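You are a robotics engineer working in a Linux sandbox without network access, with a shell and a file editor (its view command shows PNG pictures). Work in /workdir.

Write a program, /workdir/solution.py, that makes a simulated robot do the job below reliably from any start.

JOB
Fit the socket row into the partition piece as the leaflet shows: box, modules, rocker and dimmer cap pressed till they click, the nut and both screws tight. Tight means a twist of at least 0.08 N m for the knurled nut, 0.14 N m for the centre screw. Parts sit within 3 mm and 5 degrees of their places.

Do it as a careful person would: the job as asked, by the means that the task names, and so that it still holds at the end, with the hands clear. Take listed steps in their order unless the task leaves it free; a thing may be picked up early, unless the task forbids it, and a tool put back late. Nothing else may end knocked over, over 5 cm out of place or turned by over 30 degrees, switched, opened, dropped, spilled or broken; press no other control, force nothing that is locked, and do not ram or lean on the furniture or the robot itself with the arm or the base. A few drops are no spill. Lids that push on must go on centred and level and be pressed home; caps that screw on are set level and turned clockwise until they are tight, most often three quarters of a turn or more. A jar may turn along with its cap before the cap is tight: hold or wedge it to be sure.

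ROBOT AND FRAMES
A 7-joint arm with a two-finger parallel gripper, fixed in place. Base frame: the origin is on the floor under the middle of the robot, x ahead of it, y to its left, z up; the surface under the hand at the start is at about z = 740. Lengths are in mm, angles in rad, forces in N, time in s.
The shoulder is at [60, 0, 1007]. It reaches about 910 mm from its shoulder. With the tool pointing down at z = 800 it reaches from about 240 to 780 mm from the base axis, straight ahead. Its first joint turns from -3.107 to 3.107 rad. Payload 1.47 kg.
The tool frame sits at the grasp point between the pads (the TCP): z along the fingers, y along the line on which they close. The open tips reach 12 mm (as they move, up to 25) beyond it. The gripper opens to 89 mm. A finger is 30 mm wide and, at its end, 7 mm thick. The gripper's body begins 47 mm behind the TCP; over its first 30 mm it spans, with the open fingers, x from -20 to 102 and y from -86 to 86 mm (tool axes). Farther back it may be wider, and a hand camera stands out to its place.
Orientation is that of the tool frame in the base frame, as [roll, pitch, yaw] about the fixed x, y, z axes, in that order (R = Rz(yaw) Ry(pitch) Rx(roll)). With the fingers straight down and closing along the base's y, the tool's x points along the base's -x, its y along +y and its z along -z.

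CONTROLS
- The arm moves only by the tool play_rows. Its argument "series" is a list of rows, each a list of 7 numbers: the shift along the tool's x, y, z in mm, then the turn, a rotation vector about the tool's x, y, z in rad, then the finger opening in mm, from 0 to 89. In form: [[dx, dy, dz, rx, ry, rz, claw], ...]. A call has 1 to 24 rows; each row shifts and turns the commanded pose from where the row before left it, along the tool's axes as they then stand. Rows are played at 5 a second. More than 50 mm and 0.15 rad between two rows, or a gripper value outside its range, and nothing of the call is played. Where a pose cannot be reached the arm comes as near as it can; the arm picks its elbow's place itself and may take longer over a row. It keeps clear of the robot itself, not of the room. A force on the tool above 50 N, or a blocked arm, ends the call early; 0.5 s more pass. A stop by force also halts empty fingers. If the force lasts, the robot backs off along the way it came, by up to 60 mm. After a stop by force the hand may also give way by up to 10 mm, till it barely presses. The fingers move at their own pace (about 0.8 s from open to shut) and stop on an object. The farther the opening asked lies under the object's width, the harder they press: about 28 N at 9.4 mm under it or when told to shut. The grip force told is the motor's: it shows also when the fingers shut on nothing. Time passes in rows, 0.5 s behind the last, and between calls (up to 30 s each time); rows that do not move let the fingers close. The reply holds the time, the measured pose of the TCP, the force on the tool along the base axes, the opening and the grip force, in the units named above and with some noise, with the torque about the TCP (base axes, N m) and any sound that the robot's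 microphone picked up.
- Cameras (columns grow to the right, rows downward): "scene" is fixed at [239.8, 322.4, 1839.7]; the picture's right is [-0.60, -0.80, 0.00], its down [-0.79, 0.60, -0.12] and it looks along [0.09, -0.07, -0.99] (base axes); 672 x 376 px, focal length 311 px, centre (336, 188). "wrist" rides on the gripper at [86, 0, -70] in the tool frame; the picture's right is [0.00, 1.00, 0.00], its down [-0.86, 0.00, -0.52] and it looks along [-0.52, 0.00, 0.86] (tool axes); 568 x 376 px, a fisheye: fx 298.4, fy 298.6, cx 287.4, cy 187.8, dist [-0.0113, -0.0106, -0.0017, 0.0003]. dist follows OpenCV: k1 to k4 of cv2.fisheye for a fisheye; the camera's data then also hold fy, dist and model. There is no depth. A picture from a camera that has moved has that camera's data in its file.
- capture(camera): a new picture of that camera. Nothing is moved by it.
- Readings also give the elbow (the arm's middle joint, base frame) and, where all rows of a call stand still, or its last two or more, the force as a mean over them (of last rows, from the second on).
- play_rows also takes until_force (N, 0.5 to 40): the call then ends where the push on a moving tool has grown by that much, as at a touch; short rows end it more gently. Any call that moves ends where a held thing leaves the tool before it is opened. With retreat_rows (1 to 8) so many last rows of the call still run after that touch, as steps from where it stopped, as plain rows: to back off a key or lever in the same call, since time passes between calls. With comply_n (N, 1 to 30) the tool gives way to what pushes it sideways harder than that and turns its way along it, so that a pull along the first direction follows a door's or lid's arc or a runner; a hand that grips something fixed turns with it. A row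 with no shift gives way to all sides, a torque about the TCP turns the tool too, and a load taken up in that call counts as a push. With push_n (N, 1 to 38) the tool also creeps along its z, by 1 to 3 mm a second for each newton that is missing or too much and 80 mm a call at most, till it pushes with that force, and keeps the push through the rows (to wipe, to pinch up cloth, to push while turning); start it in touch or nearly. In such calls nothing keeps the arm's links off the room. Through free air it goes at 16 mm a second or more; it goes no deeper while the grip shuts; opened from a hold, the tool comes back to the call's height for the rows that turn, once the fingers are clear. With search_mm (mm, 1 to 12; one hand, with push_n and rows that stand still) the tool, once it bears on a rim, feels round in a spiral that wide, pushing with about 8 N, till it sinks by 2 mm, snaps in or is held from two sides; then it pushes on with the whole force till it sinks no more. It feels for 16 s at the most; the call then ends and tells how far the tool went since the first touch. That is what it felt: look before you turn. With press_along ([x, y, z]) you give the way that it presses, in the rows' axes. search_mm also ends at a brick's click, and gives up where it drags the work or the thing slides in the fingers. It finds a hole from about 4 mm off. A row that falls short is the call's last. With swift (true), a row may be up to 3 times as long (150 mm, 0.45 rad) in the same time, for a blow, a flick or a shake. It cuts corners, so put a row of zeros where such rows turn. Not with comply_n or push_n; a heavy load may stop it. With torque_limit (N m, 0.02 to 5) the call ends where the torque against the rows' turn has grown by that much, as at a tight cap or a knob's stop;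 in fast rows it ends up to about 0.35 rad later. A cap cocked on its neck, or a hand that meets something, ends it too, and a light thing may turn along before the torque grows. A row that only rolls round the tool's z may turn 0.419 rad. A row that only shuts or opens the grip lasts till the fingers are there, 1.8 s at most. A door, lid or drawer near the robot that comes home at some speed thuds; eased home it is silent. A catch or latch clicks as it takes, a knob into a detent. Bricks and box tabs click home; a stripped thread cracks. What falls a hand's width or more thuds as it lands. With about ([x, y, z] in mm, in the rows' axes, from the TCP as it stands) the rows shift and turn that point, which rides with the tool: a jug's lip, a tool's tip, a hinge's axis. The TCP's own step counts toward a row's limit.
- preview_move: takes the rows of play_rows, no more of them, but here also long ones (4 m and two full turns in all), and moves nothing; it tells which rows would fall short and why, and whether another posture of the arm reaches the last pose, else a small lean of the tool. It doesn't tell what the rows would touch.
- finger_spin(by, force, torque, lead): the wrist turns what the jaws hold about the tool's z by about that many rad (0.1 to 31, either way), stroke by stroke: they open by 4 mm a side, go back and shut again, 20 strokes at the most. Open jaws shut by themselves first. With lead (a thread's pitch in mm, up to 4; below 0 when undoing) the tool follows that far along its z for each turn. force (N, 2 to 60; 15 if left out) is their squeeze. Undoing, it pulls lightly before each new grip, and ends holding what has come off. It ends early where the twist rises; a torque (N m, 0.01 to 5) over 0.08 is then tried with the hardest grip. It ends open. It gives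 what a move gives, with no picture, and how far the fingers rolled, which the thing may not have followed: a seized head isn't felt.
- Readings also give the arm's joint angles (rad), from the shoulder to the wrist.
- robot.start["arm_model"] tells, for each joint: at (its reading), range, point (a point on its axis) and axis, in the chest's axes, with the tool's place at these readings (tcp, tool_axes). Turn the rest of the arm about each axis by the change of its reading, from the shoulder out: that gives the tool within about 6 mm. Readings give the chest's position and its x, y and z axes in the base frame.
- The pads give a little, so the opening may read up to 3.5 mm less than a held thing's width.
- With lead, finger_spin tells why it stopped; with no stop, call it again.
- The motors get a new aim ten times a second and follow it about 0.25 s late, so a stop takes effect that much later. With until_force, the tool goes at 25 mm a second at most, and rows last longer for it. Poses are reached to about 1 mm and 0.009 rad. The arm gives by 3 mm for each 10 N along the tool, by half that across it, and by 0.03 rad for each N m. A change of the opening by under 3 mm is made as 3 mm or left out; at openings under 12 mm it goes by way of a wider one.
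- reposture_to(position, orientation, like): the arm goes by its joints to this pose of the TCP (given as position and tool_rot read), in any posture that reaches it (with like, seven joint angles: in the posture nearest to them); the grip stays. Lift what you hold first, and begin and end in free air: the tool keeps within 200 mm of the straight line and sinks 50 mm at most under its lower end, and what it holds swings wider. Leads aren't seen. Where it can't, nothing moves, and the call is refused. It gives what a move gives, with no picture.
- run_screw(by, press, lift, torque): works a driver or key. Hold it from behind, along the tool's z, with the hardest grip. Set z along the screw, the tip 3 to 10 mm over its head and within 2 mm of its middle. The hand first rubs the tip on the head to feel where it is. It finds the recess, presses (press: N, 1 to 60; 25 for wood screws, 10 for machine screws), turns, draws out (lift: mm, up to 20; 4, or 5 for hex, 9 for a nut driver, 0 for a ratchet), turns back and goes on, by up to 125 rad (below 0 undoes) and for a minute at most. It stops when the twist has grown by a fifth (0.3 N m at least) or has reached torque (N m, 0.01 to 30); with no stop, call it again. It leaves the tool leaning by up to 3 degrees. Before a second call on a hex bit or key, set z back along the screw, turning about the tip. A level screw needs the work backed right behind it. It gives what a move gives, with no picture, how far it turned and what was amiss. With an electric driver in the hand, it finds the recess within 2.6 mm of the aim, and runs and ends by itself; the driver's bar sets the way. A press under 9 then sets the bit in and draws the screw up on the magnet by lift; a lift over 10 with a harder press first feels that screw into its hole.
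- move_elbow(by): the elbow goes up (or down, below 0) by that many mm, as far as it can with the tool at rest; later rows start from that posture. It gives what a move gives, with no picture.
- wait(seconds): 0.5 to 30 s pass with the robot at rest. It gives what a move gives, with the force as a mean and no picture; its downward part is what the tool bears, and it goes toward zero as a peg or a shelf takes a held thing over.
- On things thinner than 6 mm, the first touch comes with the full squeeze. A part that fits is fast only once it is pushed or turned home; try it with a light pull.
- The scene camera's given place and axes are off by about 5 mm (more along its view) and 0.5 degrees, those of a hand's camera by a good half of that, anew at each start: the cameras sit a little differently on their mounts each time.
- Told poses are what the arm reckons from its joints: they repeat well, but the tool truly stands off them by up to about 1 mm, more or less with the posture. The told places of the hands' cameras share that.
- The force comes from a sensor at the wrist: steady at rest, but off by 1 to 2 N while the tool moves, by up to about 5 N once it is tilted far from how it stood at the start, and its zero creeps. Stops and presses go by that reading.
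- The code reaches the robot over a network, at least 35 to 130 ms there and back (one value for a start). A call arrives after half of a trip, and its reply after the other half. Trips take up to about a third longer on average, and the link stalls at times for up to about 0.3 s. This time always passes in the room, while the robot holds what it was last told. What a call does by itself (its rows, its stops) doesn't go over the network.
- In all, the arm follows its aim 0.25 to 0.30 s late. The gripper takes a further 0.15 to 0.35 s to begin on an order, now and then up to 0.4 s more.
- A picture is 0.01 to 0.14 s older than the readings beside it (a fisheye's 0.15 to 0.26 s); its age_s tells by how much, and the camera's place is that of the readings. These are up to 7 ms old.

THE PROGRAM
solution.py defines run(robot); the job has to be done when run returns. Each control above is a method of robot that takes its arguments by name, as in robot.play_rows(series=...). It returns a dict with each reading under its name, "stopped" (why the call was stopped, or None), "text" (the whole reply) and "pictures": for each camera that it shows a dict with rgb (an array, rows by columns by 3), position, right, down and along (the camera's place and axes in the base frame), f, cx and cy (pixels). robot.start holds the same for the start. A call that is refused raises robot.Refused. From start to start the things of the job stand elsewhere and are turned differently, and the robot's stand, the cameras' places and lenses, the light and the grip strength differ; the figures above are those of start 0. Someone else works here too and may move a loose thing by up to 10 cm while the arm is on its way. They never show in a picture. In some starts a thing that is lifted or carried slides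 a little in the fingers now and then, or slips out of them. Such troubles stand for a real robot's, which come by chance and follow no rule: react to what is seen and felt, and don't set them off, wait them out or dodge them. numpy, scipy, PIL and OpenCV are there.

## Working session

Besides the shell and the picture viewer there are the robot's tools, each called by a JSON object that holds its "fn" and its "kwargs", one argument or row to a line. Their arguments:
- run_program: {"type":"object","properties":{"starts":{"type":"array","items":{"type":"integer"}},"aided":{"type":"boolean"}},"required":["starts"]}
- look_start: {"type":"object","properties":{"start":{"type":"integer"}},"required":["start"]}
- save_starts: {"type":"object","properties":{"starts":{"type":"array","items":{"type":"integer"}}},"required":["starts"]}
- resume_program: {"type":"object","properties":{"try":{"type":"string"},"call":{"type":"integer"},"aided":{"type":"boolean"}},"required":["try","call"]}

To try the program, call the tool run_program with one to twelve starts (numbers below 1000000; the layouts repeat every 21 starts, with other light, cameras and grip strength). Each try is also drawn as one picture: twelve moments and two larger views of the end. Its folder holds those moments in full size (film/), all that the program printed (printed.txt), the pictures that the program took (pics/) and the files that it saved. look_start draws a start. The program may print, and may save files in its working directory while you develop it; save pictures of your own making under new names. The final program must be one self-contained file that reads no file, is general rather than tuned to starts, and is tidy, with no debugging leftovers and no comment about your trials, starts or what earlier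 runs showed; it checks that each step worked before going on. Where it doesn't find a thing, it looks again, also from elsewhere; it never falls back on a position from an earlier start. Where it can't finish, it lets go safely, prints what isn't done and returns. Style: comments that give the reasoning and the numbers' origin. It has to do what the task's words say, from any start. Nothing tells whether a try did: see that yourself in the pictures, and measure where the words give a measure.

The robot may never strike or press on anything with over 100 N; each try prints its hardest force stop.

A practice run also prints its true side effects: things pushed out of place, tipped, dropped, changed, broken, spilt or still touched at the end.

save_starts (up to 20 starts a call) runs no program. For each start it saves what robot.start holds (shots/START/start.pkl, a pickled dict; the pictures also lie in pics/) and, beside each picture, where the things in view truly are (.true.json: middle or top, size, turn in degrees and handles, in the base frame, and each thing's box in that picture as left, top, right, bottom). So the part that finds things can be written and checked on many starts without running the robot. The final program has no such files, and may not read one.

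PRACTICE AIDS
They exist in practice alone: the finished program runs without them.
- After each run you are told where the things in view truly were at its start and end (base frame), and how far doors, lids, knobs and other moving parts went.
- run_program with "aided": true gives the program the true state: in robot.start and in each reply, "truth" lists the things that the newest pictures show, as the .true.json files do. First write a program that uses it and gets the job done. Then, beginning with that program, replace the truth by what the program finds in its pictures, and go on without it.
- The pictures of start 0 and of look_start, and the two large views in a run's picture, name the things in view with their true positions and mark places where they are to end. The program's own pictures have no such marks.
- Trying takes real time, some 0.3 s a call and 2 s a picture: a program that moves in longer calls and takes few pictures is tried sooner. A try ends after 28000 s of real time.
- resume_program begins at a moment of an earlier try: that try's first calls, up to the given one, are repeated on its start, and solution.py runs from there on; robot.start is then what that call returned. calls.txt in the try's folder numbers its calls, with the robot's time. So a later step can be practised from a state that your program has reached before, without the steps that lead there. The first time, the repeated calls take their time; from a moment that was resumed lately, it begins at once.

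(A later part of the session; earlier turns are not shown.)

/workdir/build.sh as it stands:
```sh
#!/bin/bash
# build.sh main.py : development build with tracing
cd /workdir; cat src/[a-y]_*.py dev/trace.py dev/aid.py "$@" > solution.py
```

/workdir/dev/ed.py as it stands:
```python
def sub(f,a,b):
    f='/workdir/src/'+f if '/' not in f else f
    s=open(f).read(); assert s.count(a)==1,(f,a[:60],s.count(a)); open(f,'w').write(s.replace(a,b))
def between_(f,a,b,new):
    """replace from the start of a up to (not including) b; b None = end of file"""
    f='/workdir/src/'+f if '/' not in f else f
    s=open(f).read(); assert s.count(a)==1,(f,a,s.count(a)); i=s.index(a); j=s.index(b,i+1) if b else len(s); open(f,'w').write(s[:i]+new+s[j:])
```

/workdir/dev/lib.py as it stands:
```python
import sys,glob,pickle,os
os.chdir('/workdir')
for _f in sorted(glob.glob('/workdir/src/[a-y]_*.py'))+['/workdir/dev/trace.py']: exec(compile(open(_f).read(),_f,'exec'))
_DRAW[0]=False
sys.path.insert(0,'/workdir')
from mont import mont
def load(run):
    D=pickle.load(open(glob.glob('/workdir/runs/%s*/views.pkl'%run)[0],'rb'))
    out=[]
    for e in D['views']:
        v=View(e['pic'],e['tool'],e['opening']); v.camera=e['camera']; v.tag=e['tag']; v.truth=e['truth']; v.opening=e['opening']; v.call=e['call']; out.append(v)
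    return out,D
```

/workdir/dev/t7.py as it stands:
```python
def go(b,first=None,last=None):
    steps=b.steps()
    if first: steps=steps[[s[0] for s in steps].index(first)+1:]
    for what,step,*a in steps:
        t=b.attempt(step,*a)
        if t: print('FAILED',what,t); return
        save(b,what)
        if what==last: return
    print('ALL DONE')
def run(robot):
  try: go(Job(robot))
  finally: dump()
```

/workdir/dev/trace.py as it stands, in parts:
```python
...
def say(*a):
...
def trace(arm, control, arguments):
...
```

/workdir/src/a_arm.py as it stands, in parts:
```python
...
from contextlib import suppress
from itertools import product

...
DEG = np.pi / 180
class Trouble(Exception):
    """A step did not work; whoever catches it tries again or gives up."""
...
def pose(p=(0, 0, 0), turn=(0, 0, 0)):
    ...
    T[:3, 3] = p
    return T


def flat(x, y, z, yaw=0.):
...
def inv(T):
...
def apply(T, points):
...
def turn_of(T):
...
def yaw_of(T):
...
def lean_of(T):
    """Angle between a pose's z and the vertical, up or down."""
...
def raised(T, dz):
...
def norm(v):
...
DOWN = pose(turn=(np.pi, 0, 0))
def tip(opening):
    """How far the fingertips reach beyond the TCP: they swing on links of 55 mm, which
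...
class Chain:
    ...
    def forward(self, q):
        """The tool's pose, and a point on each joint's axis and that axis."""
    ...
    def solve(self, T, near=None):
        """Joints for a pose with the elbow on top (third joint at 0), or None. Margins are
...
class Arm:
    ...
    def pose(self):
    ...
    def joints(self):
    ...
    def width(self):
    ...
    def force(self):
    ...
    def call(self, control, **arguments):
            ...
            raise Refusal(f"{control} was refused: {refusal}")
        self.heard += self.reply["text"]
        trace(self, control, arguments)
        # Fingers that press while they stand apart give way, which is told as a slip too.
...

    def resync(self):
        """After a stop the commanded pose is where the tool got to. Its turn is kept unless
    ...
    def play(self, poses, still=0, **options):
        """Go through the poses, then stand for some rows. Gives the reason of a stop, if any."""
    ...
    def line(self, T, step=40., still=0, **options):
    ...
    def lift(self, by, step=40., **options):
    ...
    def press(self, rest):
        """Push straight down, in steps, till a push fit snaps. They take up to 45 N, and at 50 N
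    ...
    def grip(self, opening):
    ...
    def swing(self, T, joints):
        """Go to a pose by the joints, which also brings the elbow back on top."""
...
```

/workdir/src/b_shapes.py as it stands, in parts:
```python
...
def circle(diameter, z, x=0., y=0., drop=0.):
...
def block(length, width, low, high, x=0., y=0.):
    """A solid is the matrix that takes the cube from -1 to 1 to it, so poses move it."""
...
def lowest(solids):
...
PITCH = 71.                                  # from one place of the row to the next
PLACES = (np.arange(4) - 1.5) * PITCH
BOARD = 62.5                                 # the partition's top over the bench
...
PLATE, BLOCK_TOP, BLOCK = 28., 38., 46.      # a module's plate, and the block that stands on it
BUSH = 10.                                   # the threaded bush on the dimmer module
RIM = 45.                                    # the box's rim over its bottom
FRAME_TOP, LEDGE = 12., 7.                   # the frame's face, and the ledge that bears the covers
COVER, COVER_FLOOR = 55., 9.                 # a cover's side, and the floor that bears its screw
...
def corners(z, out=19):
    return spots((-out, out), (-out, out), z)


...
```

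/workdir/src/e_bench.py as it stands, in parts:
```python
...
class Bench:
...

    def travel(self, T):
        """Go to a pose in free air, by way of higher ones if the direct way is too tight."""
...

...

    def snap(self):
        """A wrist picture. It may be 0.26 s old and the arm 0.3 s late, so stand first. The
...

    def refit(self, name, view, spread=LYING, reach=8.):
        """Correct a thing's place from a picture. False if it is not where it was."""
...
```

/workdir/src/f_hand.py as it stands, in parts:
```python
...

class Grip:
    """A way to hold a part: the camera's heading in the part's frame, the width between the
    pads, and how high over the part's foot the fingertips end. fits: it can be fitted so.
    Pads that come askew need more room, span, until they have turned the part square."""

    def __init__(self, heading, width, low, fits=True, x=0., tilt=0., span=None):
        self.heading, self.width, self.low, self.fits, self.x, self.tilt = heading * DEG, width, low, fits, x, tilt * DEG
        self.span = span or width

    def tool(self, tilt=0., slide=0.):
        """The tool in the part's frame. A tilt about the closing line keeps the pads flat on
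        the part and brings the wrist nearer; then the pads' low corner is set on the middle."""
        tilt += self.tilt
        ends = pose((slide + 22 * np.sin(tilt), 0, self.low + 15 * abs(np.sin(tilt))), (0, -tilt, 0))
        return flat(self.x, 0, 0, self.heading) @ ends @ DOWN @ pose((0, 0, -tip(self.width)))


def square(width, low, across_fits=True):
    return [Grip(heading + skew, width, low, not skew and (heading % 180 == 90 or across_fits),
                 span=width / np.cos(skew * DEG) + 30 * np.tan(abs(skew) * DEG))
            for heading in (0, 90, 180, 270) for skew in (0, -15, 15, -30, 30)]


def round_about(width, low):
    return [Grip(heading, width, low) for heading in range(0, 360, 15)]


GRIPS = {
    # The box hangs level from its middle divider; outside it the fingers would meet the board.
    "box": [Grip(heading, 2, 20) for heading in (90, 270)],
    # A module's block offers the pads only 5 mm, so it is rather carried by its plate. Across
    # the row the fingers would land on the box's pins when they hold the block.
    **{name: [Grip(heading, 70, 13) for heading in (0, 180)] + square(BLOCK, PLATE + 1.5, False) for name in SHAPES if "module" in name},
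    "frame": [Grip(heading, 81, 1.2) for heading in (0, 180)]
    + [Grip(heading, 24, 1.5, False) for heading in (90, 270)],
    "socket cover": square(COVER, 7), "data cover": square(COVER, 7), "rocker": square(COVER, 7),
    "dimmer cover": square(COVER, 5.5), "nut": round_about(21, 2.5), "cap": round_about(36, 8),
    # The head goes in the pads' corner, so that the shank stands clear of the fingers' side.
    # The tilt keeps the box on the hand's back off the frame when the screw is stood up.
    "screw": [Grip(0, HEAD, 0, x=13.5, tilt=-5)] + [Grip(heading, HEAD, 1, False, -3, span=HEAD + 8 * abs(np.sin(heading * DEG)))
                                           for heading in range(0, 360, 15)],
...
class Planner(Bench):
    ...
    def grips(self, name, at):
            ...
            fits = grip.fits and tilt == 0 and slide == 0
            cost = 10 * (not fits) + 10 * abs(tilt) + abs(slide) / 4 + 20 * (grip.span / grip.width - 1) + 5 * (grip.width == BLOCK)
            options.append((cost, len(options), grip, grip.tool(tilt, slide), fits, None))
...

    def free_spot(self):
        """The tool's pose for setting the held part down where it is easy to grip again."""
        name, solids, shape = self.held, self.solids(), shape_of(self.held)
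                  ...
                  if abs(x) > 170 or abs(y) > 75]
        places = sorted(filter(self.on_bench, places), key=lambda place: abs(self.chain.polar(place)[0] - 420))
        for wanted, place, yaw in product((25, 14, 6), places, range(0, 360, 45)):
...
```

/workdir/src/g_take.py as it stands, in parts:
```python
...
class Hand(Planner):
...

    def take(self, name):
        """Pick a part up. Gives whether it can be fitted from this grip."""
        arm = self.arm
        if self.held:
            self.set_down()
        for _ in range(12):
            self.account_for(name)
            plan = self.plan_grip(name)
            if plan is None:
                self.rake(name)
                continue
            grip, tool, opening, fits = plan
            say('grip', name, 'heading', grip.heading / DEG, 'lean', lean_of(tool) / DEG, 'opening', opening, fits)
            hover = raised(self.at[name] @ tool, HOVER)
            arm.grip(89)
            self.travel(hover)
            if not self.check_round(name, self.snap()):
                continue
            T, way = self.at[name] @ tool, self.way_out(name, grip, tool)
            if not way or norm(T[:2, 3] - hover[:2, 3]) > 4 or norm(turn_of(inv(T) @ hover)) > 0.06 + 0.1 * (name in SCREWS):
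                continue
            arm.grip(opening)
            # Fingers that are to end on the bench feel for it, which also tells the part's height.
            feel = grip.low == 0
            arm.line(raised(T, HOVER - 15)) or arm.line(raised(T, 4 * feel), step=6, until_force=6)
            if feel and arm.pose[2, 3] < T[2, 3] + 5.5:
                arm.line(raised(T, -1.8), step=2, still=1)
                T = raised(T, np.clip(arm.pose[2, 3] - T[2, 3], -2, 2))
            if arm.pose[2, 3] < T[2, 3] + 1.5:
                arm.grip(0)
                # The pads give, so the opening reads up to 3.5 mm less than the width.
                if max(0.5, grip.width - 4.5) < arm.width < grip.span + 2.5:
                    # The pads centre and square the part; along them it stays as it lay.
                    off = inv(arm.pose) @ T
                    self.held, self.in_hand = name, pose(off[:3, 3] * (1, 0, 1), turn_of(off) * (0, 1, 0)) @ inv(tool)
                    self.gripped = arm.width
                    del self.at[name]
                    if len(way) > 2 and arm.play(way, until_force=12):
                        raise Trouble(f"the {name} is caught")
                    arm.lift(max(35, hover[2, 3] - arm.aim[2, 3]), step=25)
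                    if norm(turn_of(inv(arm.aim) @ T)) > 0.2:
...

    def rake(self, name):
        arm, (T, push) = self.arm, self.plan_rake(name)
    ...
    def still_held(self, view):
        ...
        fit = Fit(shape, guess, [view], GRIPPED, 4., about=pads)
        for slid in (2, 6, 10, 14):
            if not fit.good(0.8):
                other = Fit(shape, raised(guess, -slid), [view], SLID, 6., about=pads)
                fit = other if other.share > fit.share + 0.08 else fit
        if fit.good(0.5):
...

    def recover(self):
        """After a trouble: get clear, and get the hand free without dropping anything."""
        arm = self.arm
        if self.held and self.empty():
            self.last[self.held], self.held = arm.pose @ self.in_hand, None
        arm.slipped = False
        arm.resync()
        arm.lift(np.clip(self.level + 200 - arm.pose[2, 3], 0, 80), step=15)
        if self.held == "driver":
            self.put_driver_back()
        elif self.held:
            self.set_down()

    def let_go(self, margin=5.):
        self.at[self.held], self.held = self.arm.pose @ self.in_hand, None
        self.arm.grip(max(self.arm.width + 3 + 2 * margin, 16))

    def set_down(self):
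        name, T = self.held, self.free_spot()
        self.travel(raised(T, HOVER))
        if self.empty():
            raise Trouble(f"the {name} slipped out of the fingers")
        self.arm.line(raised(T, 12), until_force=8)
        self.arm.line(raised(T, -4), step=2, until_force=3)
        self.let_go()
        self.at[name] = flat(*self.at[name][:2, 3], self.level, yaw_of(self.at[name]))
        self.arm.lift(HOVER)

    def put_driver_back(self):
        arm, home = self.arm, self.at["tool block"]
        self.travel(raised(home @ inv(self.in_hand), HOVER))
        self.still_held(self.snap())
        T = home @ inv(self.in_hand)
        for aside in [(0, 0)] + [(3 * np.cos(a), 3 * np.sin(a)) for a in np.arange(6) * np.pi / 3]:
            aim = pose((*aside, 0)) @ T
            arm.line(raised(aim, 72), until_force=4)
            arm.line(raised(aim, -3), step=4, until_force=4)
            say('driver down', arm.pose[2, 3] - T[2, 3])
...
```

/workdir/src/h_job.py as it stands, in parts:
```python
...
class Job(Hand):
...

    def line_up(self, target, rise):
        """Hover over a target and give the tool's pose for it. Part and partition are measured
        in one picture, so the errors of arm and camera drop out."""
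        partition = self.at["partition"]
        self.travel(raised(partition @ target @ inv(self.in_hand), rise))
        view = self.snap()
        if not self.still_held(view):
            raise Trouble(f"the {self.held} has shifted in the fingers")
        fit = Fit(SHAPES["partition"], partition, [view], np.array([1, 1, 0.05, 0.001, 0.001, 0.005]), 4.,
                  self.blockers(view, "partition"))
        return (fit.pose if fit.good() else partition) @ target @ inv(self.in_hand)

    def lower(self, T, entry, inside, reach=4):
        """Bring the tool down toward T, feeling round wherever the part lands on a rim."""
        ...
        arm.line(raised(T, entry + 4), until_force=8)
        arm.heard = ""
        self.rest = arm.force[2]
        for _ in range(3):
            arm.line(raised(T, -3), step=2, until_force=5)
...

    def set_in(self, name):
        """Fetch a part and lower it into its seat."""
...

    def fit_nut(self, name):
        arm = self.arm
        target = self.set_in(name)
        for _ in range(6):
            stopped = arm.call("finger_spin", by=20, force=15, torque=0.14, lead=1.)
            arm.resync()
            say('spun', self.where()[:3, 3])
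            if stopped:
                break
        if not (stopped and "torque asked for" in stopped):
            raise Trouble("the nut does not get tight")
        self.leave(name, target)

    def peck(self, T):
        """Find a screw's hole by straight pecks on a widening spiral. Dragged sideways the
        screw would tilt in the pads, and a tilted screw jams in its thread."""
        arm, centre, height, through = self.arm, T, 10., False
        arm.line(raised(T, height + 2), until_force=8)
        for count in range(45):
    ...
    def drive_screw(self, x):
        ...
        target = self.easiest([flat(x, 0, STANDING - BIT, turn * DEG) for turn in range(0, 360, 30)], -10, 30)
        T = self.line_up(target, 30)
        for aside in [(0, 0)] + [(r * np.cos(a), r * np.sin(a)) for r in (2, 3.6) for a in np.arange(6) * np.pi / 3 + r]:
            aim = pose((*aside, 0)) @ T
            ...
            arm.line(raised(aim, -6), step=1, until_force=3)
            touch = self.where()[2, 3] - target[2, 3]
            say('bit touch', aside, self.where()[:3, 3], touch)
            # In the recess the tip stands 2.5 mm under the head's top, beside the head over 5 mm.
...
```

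```bash
cd /workdir/dev && cat plan.py; python3 - <<'E'
import pickle
d=pickle.load(open('/workdir/shots/0/start.pkl','rb')) if __import__('os').path.exists('/workdir/shots/0/start.pkl') else None
print(d and list(d.keys()))
E
grep -h "^at frame" ../runs/0{35,37,44}*/trace.txt; grep -h "^at box" ../runs/0{35,37,44}*/trace.txt
```

```text
from lib import *
import time
WORLDS=pickle.load(open('/workdir/dev/worlds.pkl','rb'))
START=pickle.load(open('/workdir/shots/0/start.pkl','rb'))
class R: start=START
def job(s):
    b=Job(R); W,at=WORLDS[s]; b.level=739.8; b.at['partition']=W
    ren={'screw 1':SCREWS[0],'screw 2':SCREWS[1],'cross screwdriver':'hand driver'}
    for n,T in at.items():
        n=ren.get(n,n)
        if kind_of(n) in SHAPES and n!='partition': b.at[n]=T
    for n in('driver','tool block'): b.at[n]=W@pose((-440,100,0))
    b.at['strip']=W@pose((300,68,0)); b.arm.reply=dict(START)
    return b
def rel(b,n):
    T=inv(b.at['partition'])@b.at[n]; return '(%.0f,%.0f,%.0f°)'%(T[0,3],T[1,3],yaw_of(T)/DEG)
if __name__=='__main__':
  for s in map(int,sys.argv[1:]) if sys.argv[1:] else range(20):
    b=job(s); W=b.at['partition']; t0=time.time()
    inside=sorted([n for n in (*PARTS,*SCREWS) if n in b.at and b.in_opening(n)],key=lambda n:-shape_of(n).height)
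    msg=[]
    for n in list(inside)+["box","power module","data module","switch module","dimmer module","frame","socket cover","data cover",*SCREWS,"driver","rocker","dimmer cover","nut","cap"]:
        if n not in b.at: continue
        tag='*' if n in inside else ''
        try:
            p=b.plan_grip(n)
            if p is None:
                T,push=b.plan_rake(n); msg.append('%s%s RAKE lean%.0f %s'%(n,rel(b,n),lean_of(T)/DEG,(inv(W)[:3,:3]@push)[:2])); b.at[n]=pose(push)@b.at[n]; p=b.plan_grip(n)
            g,tool,op,fits=p; way=b.way_out(n,g,tool)
            if (not fits and n!='frame' and (g.span>g.width or lean_of(tool)>.5)) or tag or len(way)>2: msg.append('%s%s%s %s h%.0f lean%.0f op%.0f way%d'%(tag,n,rel(b,n),'fit' if fits else 'stage',g.heading/DEG,lean_of(tool)/DEG,op,len(way)))
            if not fits or tag:
                b.held,b.in_hand=n,inv(tool); b.arm.reply['width']=g.width; b.lose(n); b.at[n]=b.free_spot()@b.in_hand; b.held=None
                if not b.plan_grip(n)[3]: msg.append(n+' STAGED BADLY')
        except Trouble as t: msg.append('%s%s %s'%(tag,n,t)); b.held=None
        if tag: inside.remove(n)
        elif n in SEATS: b.at[n]=W@SEATS[n].pose
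        elif n!='driver': b.at.pop(n,0)
    print(s,'%.0fs'%(time.time()-t0),'; '.join(msg),flush=True)
['stopped', 'text', 'time_s', 'position', 'tool_rot', 'contact_force', 'moment', 'width', 'grasp_force', 'joint angles', 'elbow', 'chest position', 'chest axes', 'pictures', 'arm_model']
at frame [-239.23  -61.04    0.01] 81
at frame [-236.01  -62.53    0.21] 88
at frame [-239.03  -62.21   -0.36] 81
at frame [-246.13  -59.84    0.25] 90
at frame [-220.29  -41.97   -0.72] 88
at frame [-233.14  -25.56   -0.17] 88
at frame [-230.01  -13.2    -0.34] 92
at frame [-231.58  -20.29   -0.43] 95
at frame [-236.36  -62.64   -0.35] 88
at frame [-245.81   14.54   -0.4 ] 89
at frame [-246.59  -59.48    0.12] 90
at frame [-233.07  -24.71    0.28] 88
at frame [-230.77  -13.18    0.14] 92
at frame [-231.49  -19.67   -0.09] 95
at frame [-236.91  -62.09    0.1 ] 88
at frame [-245.89   14.7    -0.22] 89
at box [  47.81 -153.89    0.67] 3
at box [  -8.51 -156.99    0.3 ] 178
at box [  47.71 -153.64    0.8 ] 3
at box [  -6.47 -152.61    0.21] 177
at box [  -3.97 -157.84    0.6 ] 177
at box [ -23.08 -153.12    0.38] 171
at box [ -17.54 -159.57    0.2 ] 175
at box [  37.24 -147.19   -0.  ] 7
at box [  -8.63 -156.77    0.62] 178
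at box [   9.58 -143.18    0.37] 3
at box [  -6.46 -152.47    0.34] 177
at box [ -23.14 -153.2     0.28] 171
at box [ -17.85 -159.52    0.08] 175
at box [  37.   -146.83    0.37] 7
at box [  -8.45 -156.9     0.69] 178
at box [   9.44 -143.14    0.47] 3
```

```bash
cd /workdir && grep -B8 -A10 "TROUBLE reposture" runs/044_start32/trace.txt | cut -c1-170; grep -i -n "refus" runs/044_start32/calls.txt | head; sed -n 70,84p runs/044_start32/calls.txt | cut -c1-250; grep -c -i refus runs/044*/calls.txt
```

```text
  #71 rows13 {'until_force': 6} t 123.5 [498.5, 270.3, 804.2] F [0.1, -0.1, 0.0] w 25.5 0.0 j3 0.01 
  #72 rows3  t 125.3 [498.5, 270.3, 804.3] F [0.2, -0.1, 0.3] w 9.5 27.8 j3 0.01 
  #73 rows24 {'until_force': 12} t 130.8 [470.1, 271.8, 832.5] F [0.1, 0.3, -0.2] w 9.5 27.6 j3 0.24 
  #74 rows23 {'until_force': 12} t 136.1 [463.8, 266.6, 887.0] F [0.3, 0.3, -0.7] w 9.5 27.3 j3 1.70 
  #75 rows2  t 137.4 [464.0, 266.9, 922.0] F [0.2, 0.4, -0.3] w 9.5 28.2 j3 2.53 
  #76 rows6  t 139.3 [463.5, 266.0, 922.8] F [0.2, -0.3, -1.1] w 9.5 28.2 j3 2.65 
  #77 rows2  t 141.2 [463.9, 266.5, 962.9] F [0.1, 0.0, -0.7] w 9.5 27.5 j3 2.62 
  #78 rows8  t 143.4 [394.2, 219.5, 1119.6] F [0.0, -0.2, -0.9] w 9.5 28.5 j3 2.65 
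TROUBLE reposture_to was refused: it found no way there; nothing moved
== saved trouble78 at call 78
  #79 rows1  t 144.4 [394.4, 219.6, 1119.5] F [-0.1, -0.3, -0.5] w 9.5 28.2 j3 2.65 
  #80 reposture_to  t 149.6 [520.3, 463.0, 894.1] F [-0.1, -0.4, -0.5] w 9.5 27.5 j3 0.01 
  #81 rows2 {'until_force': 8} t 153.5 [520.6, 462.7, 815.7] F [0.1, -0.4, -0.7] w 9.5 28.2 j3 0.01 
  #82 rows9 {'until_force': 3} t 156.0 [521.0, 463.0, 804.3] F [0.0, -0.3, 0.6] w 9.5 27.8 j3 0.01 stopped in row 9: FORCE
  #83 rows3  t 157.7 [521.0, 463.0, 804.3] F [0.1, -0.4, 0.3] w 22.4 0.0 j3 0.01 
  #84 rows3  t 158.9 [519.9, 462.0, 893.3] F [-0.1, -0.3, -0.5] w 22.4 0.0 j3 0.00 
grip dimmer module heading 180.0 lean 0.0 opening 86 True
  #85 rows3  t 161.2 [520.3, 462.3, 894.1] F [0.1, -0.3, 0.2] w 88.4 0.1 j3 0.00 
  #86 reposture_to  t 165.6 [520.7, 463.2, 862.1] F [0.3, -0.5, 0.3] w 88.4 0.1 j3 0.04 
70 119.8 s play_rows
71 123.5 s play_rows
72 125.3 s play_rows
73 130.8 s play_rows
74 136.1 s play_rows
75 137.4 s play_rows
76 139.3 s play_rows
77 141.2 s play_rows
78 143.4 s play_rows
79 144.4 s play_rows
80 149.6 s reposture_to
81 153.5 s play_rows
82 156.0 s play_rows
83 157.7 s play_rows
84 158.9 s play_rows
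runs/044_start23/calls.txt:0
runs/044_start30/calls.txt:0
runs/044_start32/calls.txt:0
runs/044_start33/calls.txt:0
runs/044_start36/calls.txt:0
runs/044_start39/calls.txt:0
```

```bash
cd /workdir/dev && python3 - <<'E'
from ed import *
sub('a_arm.py','''        self.heard += self.reply["text"]
''','''        self.heard += "".join(line for line in self.reply["text"].splitlines() if line.startswith("heard"))
''')
sub('a_arm.py','from itertools import product','from itertools import islice, product')
# ---- travel
between_('e_bench.py','    def travel(self','    def snap(self','''    def ways(self, goal):
        """The ways by the joints that leave room enough: the direct one, then by higher poses."""
        start, solids = self.arm.joints, self.solids()
        wanted = min(25, 0.8 * self.room(start, solids), 0.8 * self.room(goal, solids))
        for way in ([start, goal], [start, self.aloft(goal), goal], [start, self.aloft(start), goal]):
            if all(self.room(a + (b - a) * share, solids) >= wanted for a, b in zip(way, way[1:])
                   for share in np.linspace(0, 1, 3 + int(np.abs(b - a).max() / 0.1))):
                yield way[1:-1]

    def travel(self, T):
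        """Go to a pose in free air."""
        arm, goal = self.arm, self.chain.solve(T)
        if goal is None:
            raise Trouble("a pose is out of reach")
        for skip in (0, 0, 1, 3):
            with suppress(Refusal):
                for q in next(islice(self.ways(goal), skip, None), [self.aloft(arm.joints), self.aloft(goal)]):
                    arm.swing(self.chain.forward(q)[0], q)
                return arm.swing(T, goal)
            # From an odd posture the joints may find no way; rows bring the tool upright first.
            arm.lift(40)
            arm.line(self.chain.forward(self.aloft(arm.joints))[0], step=25)
        raise Trouble("the arm finds no way")

''')
# ---- grips
between_('f_hand.py','class Grip:','HOVER = ','''class Grip:
    """A way to hold a part: the camera's heading in the part's frame, the width between the
    pads, and how high over the part's foot the fingertips end. fits: it can be fitted so.
    Pads that come with a skew need more room, span, until they have turned the part square.
    cost is counted against a grip that holds less well than another."""

    def __init__(self, heading, width, low, fits=True, x=0., tilt=0., skew=0., span=None, cost=0.):
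        self.heading, self.tilt, self.skew = (heading + skew) * DEG, tilt * DEG, skew * DEG
        self.width, self.low, self.fits, self.x, self.cost = width, low, fits and not skew, x, cost
        self.span = span or width / np.cos(self.skew) + 30 * np.tan(abs(self.skew))

    def tool(self, tilt=0., slide=0.):
        """The tool in the part's frame. A tilt about the closing line keeps the pads flat on
        the part and brings the wrist nearer; then the pads' low corner is set on the middle."""
        tilt += self.tilt
        ends = pose((slide + 22 * np.sin(tilt), 0, self.low + 15 * abs(np.sin(tilt))), (0, -tilt, 0))
        return flat(self.x, 0, 0, self.heading) @ ends @ DOWN @ pose((0, 0, -tip(self.width)))


def square(width, low, across_fits=True, cost=0.):
    return [Grip(heading, width, low, heading % 180 == 90 or across_fits, skew=skew, cost=cost)
            for heading in (0, 90, 180, 270) for skew in (0, -15, 15, -30, 30)]


def round_about(width, low):
    return [Grip(heading, width, low) for heading in range(0, 360, 15)]


# The more of a part is between the pads the better it holds, so flat parts are gripped down
# to the bench. A cover that lies on the frame leaves room only for a higher grip.
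DEEP = 0.4
GRIPS = {
    # The box hangs level from its middle divider; outside it the fingers would meet the board.
    "box": [Grip(heading, 2, 20) for heading in (90, 270)],
    # A module's block offers the pads only 5 mm, so it is rather carried by its plate. Across
    # the row the fingers would land on the box's pins when they hold the block.
    **{name: [Grip(heading, 70, 13) for heading in (0, 180)] + square(BLOCK, PLATE + 1.5, False, 12)
       for name in SHAPES if "module" in name},
    "frame": [Grip(heading, 81, 0.8) for heading in (0, 180)] + [Grip(heading, 24, DEEP, False) for heading in (90, 270)],
    **{name: square(COVER, DEEP) + square(COVER, low, cost=12) for name, low in HIGH_GRIP.items()},
    "nut": round_about(21, DEEP), "cap": round_about(36, 4),
    # The head goes in the pads' corner, so that the shank stands clear of the fingers' side.
    # The tilt keeps the box on the hand's back off the frame when the screw is stood up.
    "screw": [Grip(0, HEAD, 0, x=13.5, tilt=-5)]
    + [Grip(heading, HEAD, 1, False, -3, span=HEAD + 8 * abs(np.sin(heading * DEG))) for heading in range(0, 360, 15)],
    # The driver often stands too far out for an upright hand. From the side the camera also sees its pad.
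    "driver": [Grip(heading, 42, 172, tilt=tilt) for heading in (90, 270) for tilt in (-30, -35, -40)]}
GRIPS["dimmer module"] += [Grip(heading, BUSH, BLOCK_TOP + 1.5, False, cost=5) for heading in (0, 90, 180, 270)]

''')
sub('f_hand.py','''DEEP = 0.4
''','''DEEP = 0.4
HIGH_GRIP = {"socket cover": 7, "data cover": 7, "rocker": 7, "dimmer cover": 5.5}
''')
sub('f_hand.py','''20 * (grip.span / grip.width - 1) + 5 * (grip.width == BLOCK)''','''20 * (grip.span / grip.width - 1) + grip.cost''')
sub('f_hand.py','''    def free_spot(self):
        """The tool's pose for setting the held part down where it is easy to grip again."""''','''    def free_spot(self, taken=()):
        """A pose for the held part where it is easy to grip again, away from the spots taken."""''')
sub('f_hand.py','''        places = sorted(filter(self.on_bench, places), key''','''        places = [place for place in places if all(norm((place - other)[:2, 3]) > 70 for other in taken)]
        places = sorted(filter(self.on_bench, places), key''')
sub('f_hand.py','''                return T
        raise Trouble(f"there is no free place''','''                return spot
        raise Trouble(f"there is no free place''')
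E
python3 - <<'E'
import re
s=open('/workdir/runs/044_start32/trace.txt').read()
print(re.findall(r'standing.*',s))
E
grep -B2 "^standing" ../runs/044*/trace.txt | grep capture
```

```text
['standing 1.4032315 -0.14211647', 'standing 1.3748991 0.9662335']
../runs/044_start32/trace.txt-  #365 capture 64 None
../runs/044_start32/trace.txt-  #404 capture 68 None
../runs/044_start33/trace.txt-  #433 capture 75 None
../runs/044_start33/trace.txt-  #457 capture 78 None
../runs/044_start39/trace.txt-  #445 capture 80 None
../runs/044_start39/trace.txt-  #470 capture 83 None
```

```bash
cd /workdir/dev && python3 - <<'E'
from ed import *
between_('g_take.py','    def take(self','    def rake(self','''    def take(self, name):
        """Pick a part up. Gives whether it can be fitted from this grip."""
        arm = self.arm
        if self.held:
            self.set_down()
        for _ in range(12):
            self.account_for(name)
            plan = self.plan_grip(name)
            if plan is None:
                self.rake(name)
                continue
            grip, tool, opening, fits = plan
            say('grip', name, 'heading', grip.heading / DEG, 'lean', lean_of(tool) / DEG, 'opening', opening, 'low', grip.low, fits)
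            hover = raised(self.at[name] @ tool, HOVER)
            arm.grip(89)
            self.travel(hover)
            view = self.snap()
            if not self.shows(view, name):
                view = self.look(self.at[name][:3, 3], 215) or view
                self.travel(hover)
            if not self.check_round(name, view):
                continue
            T, way = self.at[name] @ tool, self.way_out(name, grip, tool)
            if not way or norm(T[:2, 3] - hover[:2, 3]) > 4 or norm(turn_of(inv(T) @ hover)) > 0.06 + 0.1 * (name in SCREWS):
                continue
            if not self.grasp(name, grip, tool, opening):
                arm.line(hover)
                continue
            if len(way) > 2 and arm.play(way, until_force=12):
                raise Trouble(f"the {name} is caught")
            arm.lift(max(35, hover[2, 3] - arm.aim[2, 3]), step=25)
            if norm(turn_of(inv(arm.aim) @ T)) > 0.2:
                arm.line(pose(arm.aim[:3, 3], turn_of(T)))
            return self.still_held(self.snap()) and fits
        raise Trouble(f"the {name} could not be picked up")

    def grasp(self, name, grip, tool, opening):
        """Come down on a part and shut the fingers. Gives whether they hold it."""
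        arm, T = self.arm, self.at[name] @ tool
        arm.grip(opening)
        arm.line(raised(T, HOVER - 15))
        # Fingers that are to end on the bench feel for it, which also tells the part's height.
        feel = grip.low == 0
        arm.line(raised(T, 4 * feel), step=6, until_force=6)
        if feel and arm.pose[2, 3] < T[2, 3] + 5.5:
            arm.line(raised(T, -1.8), step=2, still=1)
            T = raised(T, np.clip(arm.pose[2, 3] - T[2, 3], -2, 2))
        if arm.pose[2, 3] > T[2, 3] + 1.5:
            return False
        arm.grip(0)
        # The pads give, so the opening reads up to 3.5 mm less than the width.
        if not max(0.5, grip.width - 4.5) < arm.width < grip.span + 2.5:
            say('bad width', arm.width)
            arm.grip(opening)
            return False
        # The pads centre and square the part; along them it stays as it lay.
        off = inv(arm.pose) @ T
        self.in_hand = pose(off[:3, 3] * (1, 0, 1), turn_of(off) * (0, 1, 0)) @ inv(tool) @ flat(0, 0, 0, grip.skew)
        self.held, self.gripped = name, arm.width
        del self.at[name]
        return True

''')
sub('g_take.py','''        for slid in (2, 6, 10, 14):
            if not fit.good(0.8):
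                other = Fit(shape, raised(guess, -slid), [view], SLID, 6., about=pads)
''','''        # It may have slid down, and box and frame may have been caught by their next crosspiece.
        shifts = [(0, 0, -slid) for slid in (2, 6, 10, 14)] + [(-PITCH, 0, 0), (PITCH, 0, 0)] * (self.held in ("box", "frame"))
        for shift in shifts:
            if not fit.good(0.85):
                other = Fit(shape, guess @ pose(shift), [view], SLID, 6., about=pads)
''')
between_('g_take.py','    def recover(self','    def let_go(self','''    def recover(self):
        """After a trouble: get clear, and get the hand free without dropping anything."""
        arm = self.arm
        arm.resync()
        if self.held and self.empty():
            arm.grip(0)
            if arm.width > 1:
                # The part still hangs by some narrower bit of it, so it is lowered till it rests.
                arm.lift(self.level + tip(0) - arm.pose[2, 3], step=5, until_force=3)
            name = self.held
            self.let_go()
            self.lose(name)
        arm.slipped = False
        arm.lift(np.clip(self.level + 200 - arm.pose[2, 3], 0, 80), step=15)
        if self.held == "driver":
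            self.put_driver_back()
        elif self.held:
            self.set_down()

''')
between_('g_take.py','    def set_down(self','    def put_driver_back','''    def set_down(self):
        """Put the held part on a free spot. One where it lands too high is not free after all."""
        name, arm, taken = self.held, self.arm, []
        while True:
            spot = self.free_spot(taken)
            self.travel(raised(spot @ inv(self.in_hand), HOVER))
            self.still_held(self.snap())
            T = spot @ inv(self.in_hand)
            if not arm.line(raised(T, 12), step=5, until_force=4):
                arm.line(raised(T, -4), step=2, until_force=3)
            taken.append(spot)
            say('set down', arm.pose[2, 3] - T[2, 3])
            if arm.pose[2, 3] < T[2, 3] + 6 or len(taken) == 3:
                break
            arm.line(raised(T, HOVER))
        self.let_go()
        self.at[name] = flat(*self.at[name][:2, 3], self.level, yaw_of(self.at[name]))
        arm.lift(HOVER)

''')
sub('e_bench.py','''    def refit(self, name''','''    def shows(self, view, name):
        """Whether enough of a thing is in sight to measure it; a screw has to show whole."""
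        points = np.vstack(ScrewFit.PARTS) if name in SCREWS else shape_of(name).edges[:, :3]
        return view.sees(apply(self.at[name], points), self.solids(name)).mean() > (0.95 if name in SCREWS else 0.4)

    def refit(self, name''')
# ---- job
between_('h_job.py','    def line_up(self','    def lower(self','''    def line_up(self, target, rise):
        """Hover over a target and give the held part's pose for it. Part and partition are
        measured in one picture, so the errors of arm and camera drop out."""
        partition = self.at["partition"]
        self.travel(raised(partition @ target @ inv(self.in_hand), rise))
        view = self.snap()
        if not self.still_held(view):
            raise Trouble(f"the {self.held} has shifted in the fingers")
        fit = Fit(SHAPES["partition"], partition, [view], np.array([1, 1, 0.05, 0.001, 0.001, 0.005]), 4.,
                  self.blockers(view, "partition"))
        return (fit.pose if fit.good() else partition) @ target

''')
sub('h_job.py','''        arm.heard = ""
        self.rest = arm.force[2]
''','''        self.rest = arm.force[2]
''')
between_('h_job.py','    def set_in(self','    def fit_nut(self','''    def raise_grip(self, name, place):
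        """Fingers that reach down to a cover's foot keep it out of the frame. Turned by 10
        degrees it rests on the frame by its corners, and there it is gripped anew, higher up."""
        arm = self.arm
        rise = HIGH_GRIP[name] - apply(inv(self.in_hand), (0, 0, tip(arm.width)))[2]
        if rise < 1:
            return
        if not self.lower(place @ flat(0, 0, 0, 10 * DEG) @ inv(self.in_hand), SEATS[name].entry, FRAME_TOP - LEDGE + 2):
            raise Trouble(f"the {name} does not come down on the frame")
        lying = arm.pose @ self.in_hand
        arm.grip(arm.width + 8)
        arm.lift(rise)
        arm.grip(0)
        self.in_hand = inv(arm.pose) @ lying
        arm.lift(5)
        arm.line(raised(place @ inv(self.in_hand), FRAME_TOP - LEDGE + 5))
        self.still_held(self.snap())

    def drop_in(self, name, place):
        """Fingers round a module's plate get no deeper than the board; it falls the last 12 mm
        between the box's walls."""
        arm, T = self.arm, place @ inv(self.in_hand)
        arm.line(raised(T, 40), until_force=8)
        self.rest = arm.force[2]
        depth = max(1.5, self.level + BOARD + 1 - lowest(T @ fingers(arm.width)))
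        arm.line(raised(T, depth), step=3, until_force=5, still=1)
        say('landed', arm.pose[2, 3] - T[2, 3], self.where()[:3, 3])
        self.let_go(2)
        self.at[name] = place

    def set_in(self, name):
        """Fetch a part and lower it into its seat. Gives the pose that it is to have."""
        seat = SEATS[name]
        self.fetch(name)
        turns = range(0, 360, 15 if name in ("nut", "cap") else 180)
        target = self.easiest([seat.pose @ flat(0, 0, 0, turn * DEG) for turn in turns], -3, seat.entry + 45)
        for _ in range(3):
            place = self.line_up(target, seat.entry + 45)
            if "module" in name and self.gripped > BLOCK + 10:
                self.drop_in(name, place)
                return place
            if name in HIGH_GRIP:
                self.raise_grip(name, place)
            T = place @ inv(self.in_hand)
            if self.lower(T, min(seat.entry, self.arm.pose[2, 3] - T[2, 3] - 4), seat.inside) and self.still_held(self.snap()):
                off = (self.arm.pose @ self.in_hand - place)[:3, 3]
                if off[2] < seat.inside + 0.5 and norm(off[:2]) < 3.5:
                    return place
            self.arm.line(raised(T, seat.entry + 45), step=10)
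        raise Trouble(f"the {name} does not go into its place")

    def press_home(self, name):
        """Press on a part's top with the fingertips, unless it stands too high to be in its
        guides. On the dimmer module they stand apart, to both sides of the spindle."""
        arm, opening, part = self.arm, 20 * (name == "dimmer module"), self.at[name]
        top = RIM - 3 if name == "box" else BLOCK_TOP if opening else shape_of(name).height
        T = flat(*part[:2, 3], part[2, 3] + top + tip(opening), yaw_of(arm.aim)) @ DOWN
        arm.line(raised(T, 25), step=10)
        if name == "box":
            # Across the divider, which would else get between the fingers.
            T = T @ flat(0, 0, 0, -np.sign(arm.joints[6]) * np.pi / 2)
            arm.line(raised(T, 25))
        arm.grip(opening)
        arm.line(raised(T, -8), step=2, until_force=5)
        say('touched', arm.pose[2, 3] - T[2, 3])
        if arm.pose[2, 3] < T[2, 3] + SEATS[name].inside + 2:
            arm.press(self.rest)

    def leave(self, name, place):
        """Rise from a fitted part and see that it stays, within the task's 3 mm and 5 degrees."""
        arm = self.arm
        arm.lift(HOVER)
        arm.grip(89)
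        view = self.snap()
        fit = Fit(shape_of(name), place, [view], np.array([1, 1, 1, 0.01, 0.01, 0.02]), 5., self.blockers(view, name))
        off = inv(place) @ fit.pose
        say(name, 'off its place', off[:3, 3], turn_of(off) / DEG, fit.share)
        if not fit.good(0.4):
            self.lose(name)
            raise Trouble(f"the {name} is not seen in its place")
        self.at[name] = fit.pose
        if norm(off[:3, 3]) > 3 or norm(turn_of(off)) > 5 * DEG:
            raise Trouble(f"the {name} sits askew")
        if SEATS[name].clicks and not arm.snapped:
            raise Trouble(f"the {name} does not click")
        self.at[name], arm.heard = place, ""
        self.fitted.add(name)

    def fit_part(self, name):
        arm, place, clicks = self.arm, self.set_in(name), SEATS[name].clicks
        if self.held:
            if clicks:
                arm.press(self.rest)
            self.let_go(3)
        # It may have been let fall, or have slid in the fingers before it clicked.
        if clicks and not arm.snapped:
            self.at[name] = place
            self.press_home(name)
        self.leave(name, place)

''')
between_('h_job.py','    def fit_nut(self','    def peck(self','''    def fit_nut(self, name):
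        arm, place = self.arm, self.set_in(name)
        for count in range(6):
            stopped = arm.call("finger_spin", by=20, force=15, torque=0.14, lead=1.)
            arm.resync()
            say('spun', self.where()[:3, 3])
            if stopped:
                break
            if count == 0:
                # The nut is on its thread now; the open fingers rise so as not to end on the cover.
                arm.opening = arm.width
                arm.lift(2)
        self.let_go(3)
        if not (stopped and "torque asked for" in stopped):
            raise Trouble("the nut does not get tight")
        self.leave(name, place)

''')
sub('h_job.py','''        T = self.line_up(target, 30)
''','''        T = self.line_up(target, 30) @ inv(self.in_hand)
        # A touch on the board in front of the frame tells just how far the tip stands out.
        board = pose(self.at["partition"][:3, :3] @ (0, -57, BOARD - STANDING)) @ T
        arm.line(raised(board, 30 + STANDING - BOARD))
        arm.line(raised(board, 5), step=5, until_force=4)
        arm.line(raised(board, -8), step=1, until_force=3)
        T = raised(T, arm.pose[2, 3] - board[2, 3])
        say('board touch', arm.pose[2, 3] - board[2, 3])
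        arm.play([raised(arm.aim, 35), raised(board, 35 + STANDING - BOARD - 20)])
        arm.line(raised(T, 15))
''')
sub('h_job.py','''            touch = self.where()[2, 3] - target[2, 3]
''','''            touch = arm.pose[2, 3] - T[2, 3]
''')
sub('h_job.py','''        arm.play([raised(arm.aim, 35), raised(board, 35 + STANDING - BOARD - 20)])
''','''        arm.lift(15 + STANDING - BOARD)
''')
E
grep -n "finger_spin" ../runs/044_start32/trace.txt | cut -c1-330; grep -A3 "^spun" ../runs/044_start32/trace.txt | cut -c1-150
```

```text
792:  #526 finger_spin {'by': 20, 'force': 15, 'torque': 0.14, 'lead': 1.0} t 971.8 [503.8, 268.0, 850.5] F [-1.7, -0.9, -0.3] w 30.9 0.0 j3 -0.18  | fingers rolled: 18.5 | strokes: 7
794:  #527 finger_spin {'by': 20, 'force': 15, 'torque': 0.14, 'lead': 1.0} t 1031.8 [502.9, 267.5, 848.0] F [-1.5, -1.0, 0.2] w 29.6 0.0 j3 -0.15  | fingers rolled: 15.708 | strokes: 6
796:  #528 finger_spin {'by': 20, 'force': 15, 'torque': 0.14, 'lead': 1.0} t 1066.3 [503.1, 267.7, 847.2] F [-1.3, -0.7, 0.1] w 29.6 0.2 j3 0.32  | fingers rolled: 3.822 | strokes: 4 | stopped: the twist at the wrist rose to the torque asked for
spun [106.16   2.65  82.75]
  #527 finger_spin {'by': 20, 'force': 15, 'torque': 0.14, 'lead': 1.0} t 1031.8 [502.9, 267.5, 848.0] F [-1.5, -1.0, 0.2] w 29.6 0.0 j3 -0.15  | fing
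spun [106.22   1.83  80.25]
  #528 finger_spin {'by': 20, 'force': 15, 'torque': 0.14, 'lead': 1.0} t 1066.3 [503.1, 267.7, 847.2] F [-1.3, -0.7, 0.1] w 29.6 0.2 j3 0.32  | finge
spun [106.91   0.59  79.44]
  #529 rows3  t 1068.2 [503.1, 267.7, 847.2] F [-1.2, -0.6, -0.2] w 38.8 0.1 j3 0.32 
  #530 rows3  t 1069.4 [502.6, 267.4, 937.3] F [-1.5, -0.5, -0.2] w 38.8 0.1 j3 0.34 
  #531 rows3  t 1071.9 [502.8, 267.9, 937.5] F [-1.4, -0.7, -0.3] w 88.7 0.1 j3 0.34 
```

```bash
cd /workdir/dev && cat lib.py && cat > c29.py <<'E'
from lib import *
def yellow(rgb): return np.log((rgb[...,1]+12)/(rgb[...,2]+12))
for run,idx in (('044_start32',(64,68)),('044_start33',(75,78)),('044_start39',(80,83))):
    V,D=load(run); W=pickle.load(open('/workdir/runs/%s/state_the_box.pkl'%run,'rb'))[0]['at']['partition']
    for i in idx:
        v=V[i]; out=[]
        for x in PLACES[1::-1]:
            head=apply(W,(x,0,STANDING-1))
            out.append([float(np.median(yellow(v.sample(v.project(head+circle(s,0)[:,:3])[None])))) for s in (5.5,18)])
        print(run,i,np.round(out,2).tolist())
E
python3 c29.py
```

```text
import sys,glob,pickle,os
os.chdir('/workdir')
for _f in sorted(glob.glob('/workdir/src/[a-y]_*.py'))+['/workdir/dev/trace.py']: exec(compile(open(_f).read(),_f,'exec'))
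_DRAW[0]=False
sys.path.insert(0,'/workdir')
from mont import mont
def load(run):
    D=pickle.load(open(glob.glob('/workdir/runs/%s*/views.pkl'%run)[0],'rb'))
    out=[]
    for e in D['views']:
        v=View(e['pic'],e['tool'],e['opening']); v.camera=e['camera']; v.tag=e['tag']; v.truth=e['truth']; v.opening=e['opening']; v.call=e['call']; out.append(v)
    return out,D
044_start32 64 [[1.06, -0.1], [0.1, 0.09]]
044_start32 68 [[0.42, -0.05], [1.02, 0.14]]
044_start33 75 [[0.91, -0.1], [0.1, 0.11]]
044_start33 78 [[1.05, -0.14], [1.06, 0.16]]
044_start39 80 [[0.92, -0.12], [0.09, 0.09]]
044_start39 83 [[0.37, -0.04], [1.0, 0.14]]
```

```bash
cd /workdir/dev && python3 - <<'E'
from ed import *
between_('h_job.py','''        head = apply(self.at["partition"], (x, 0, STANDING - 1))''','    def drive_screw','''        head = apply(self.at["partition"], (x, 0, STANDING - 1))
        view = self.look(head, 230)
        # The log of green / blue is about 1 on the brass head and under 0.2 on either cover.
        if view:
            _, green, blue = np.median(view.sample(view.project(head + circle(5.5, 0)[:, :3])[None])[0], 0) + 12
            say('standing', np.log(green / blue))
            if np.log(green / blue) < 0.4:
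                self.lose(name)
                raise Trouble(f"the {name} does not stand in its hole")
        self.fitted.add(name)

''')
E
cat > ../src/z_run.py <<'E'


def run(robot):
    job = Job(robot)
    steps = job.steps()
    for index, (_, *step) in enumerate(steps):
        trouble = job.attempt(*step)
        if trouble:
            print(f"Stopped: {trouble}. Not done: {', '.join(what for what, *_ in steps[index:])}.")
            return
    print("The socket row is fitted.")
E
cd .. && ./build.sh dev/t7.py && python3 -c "import solution" && cd dev && sed -i 's/b.at\[n\]=b.free_spot()@b.in_hand/b.at[n]=b.free_spot()/' plan.py && (python3 plan.py 0 1 2 3 4 5 6 7 8 9 & python3 plan.py 10 11 12 13 14 15 16 17 18 19; wait) | cut -c1-420
```

```text
10 1s 
11 5s *dimmer module(102,-1,92°) stage h0 lean0 op26 way47
0 7s second screw(326,185,83°) stage h0 lean36 op25 way2
1 2s *cap(20,9,-40°) fit h135 lean0 op52 way2; power module(208,-37,-74°) fit h90 lean0 op62 way5
2 4s nut(100,4,-150°) RAKE lean30 [-45.   0.]; *nut(55,4,-150°) fit h240 lean0 op37 way2
12 9s nut(-91,-2,119°) RAKE lean24 [45. -0.]; *nut(-46,-2,119°) fit h330 lean0 op37 way2; first screw(49,112,-13°) stage h120 lean0 op32 way2; rocker(-355,220,-19°) stage h105 lean24 op81 way2
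13 2s *cap(43,11,-115°) fit h210 lean0 op46 way2; switch module(330,158,21°) stage h0 lean36 op86 way2
3 5s *cap(-33,-2,163°) fit h285 lean0 op52 way2; data cover(-346,99,28°) fit h0 lean0 op71 way3
14 2s 
4 5s *cap(-45,-16,12°) stage h75 lean0 op52 way6; first screw(66,118,-47°) stage h180 lean0 op19 way2
15 7s switch module(313,138,-113°) stage h180 lean36 op86 way2; data cover(-345,125,32°) stage h105 lean12 op81 way2; first screw(373,51,112°) stage h0 lean48 op25 way2; second screw(98,121,-142°) stage h195 lean0 op21 way3
16 2s *second screw(-63,-11,-89°) stage h180 lean0 op25 way2; rocker(-32,116,-149°) stage h255 lean0 op81 way2
5 6s *nut(-34,-6,169°) fit h285 lean0 op37 way2; second screw(344,54,-138°) stage h180 lean0 op25 way2; rocker(-248,289,-20°) stage h90 lean48 op71 way2
17 4s first screw(-30,126,-43°) stage h180 lean0 op19 way2; second screw(165,-151,-127°) stage h180 lean0 op25 way2; rocker(-290,243,-29°) stage h180 lean36 op71 way2
18 6s *first screw(-3,-3,178°) stage h285 lean0 op27 way2; rocker(-378,245,-88°) stage h195 lean24 op81 way2
6 11s rocker(-81,-3,77°) RAKE lean30 [45.  0.]; *rocker(-36,-3,77°) stage h15 lean0 op75 way2; *first screw(25,-8,45°) stage h30 lean0 op23 way2
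19 4s first screw(-66,120,-87°) stage h180 lean12 op25 way2; dimmer cover(-329,222,104°) stage h0 lean36 op71 way2
7 3s *nut(24,1,-109°) fit h195 lean0 op37 way2; second screw(207,-1,126°) stage h180 lean24 op19 way2
8 3s *first screw(44,1,-24°) stage h120 lean0 op32 way2
9 16s *cap(-3,11,-72°) fit h165 lean0 op52 way2; second screw(129,-1,-33°) RAKE lean40 [-70.  -0.]; *second screw(59,-1,-33°) stage h135 lean0 op31 way2
```

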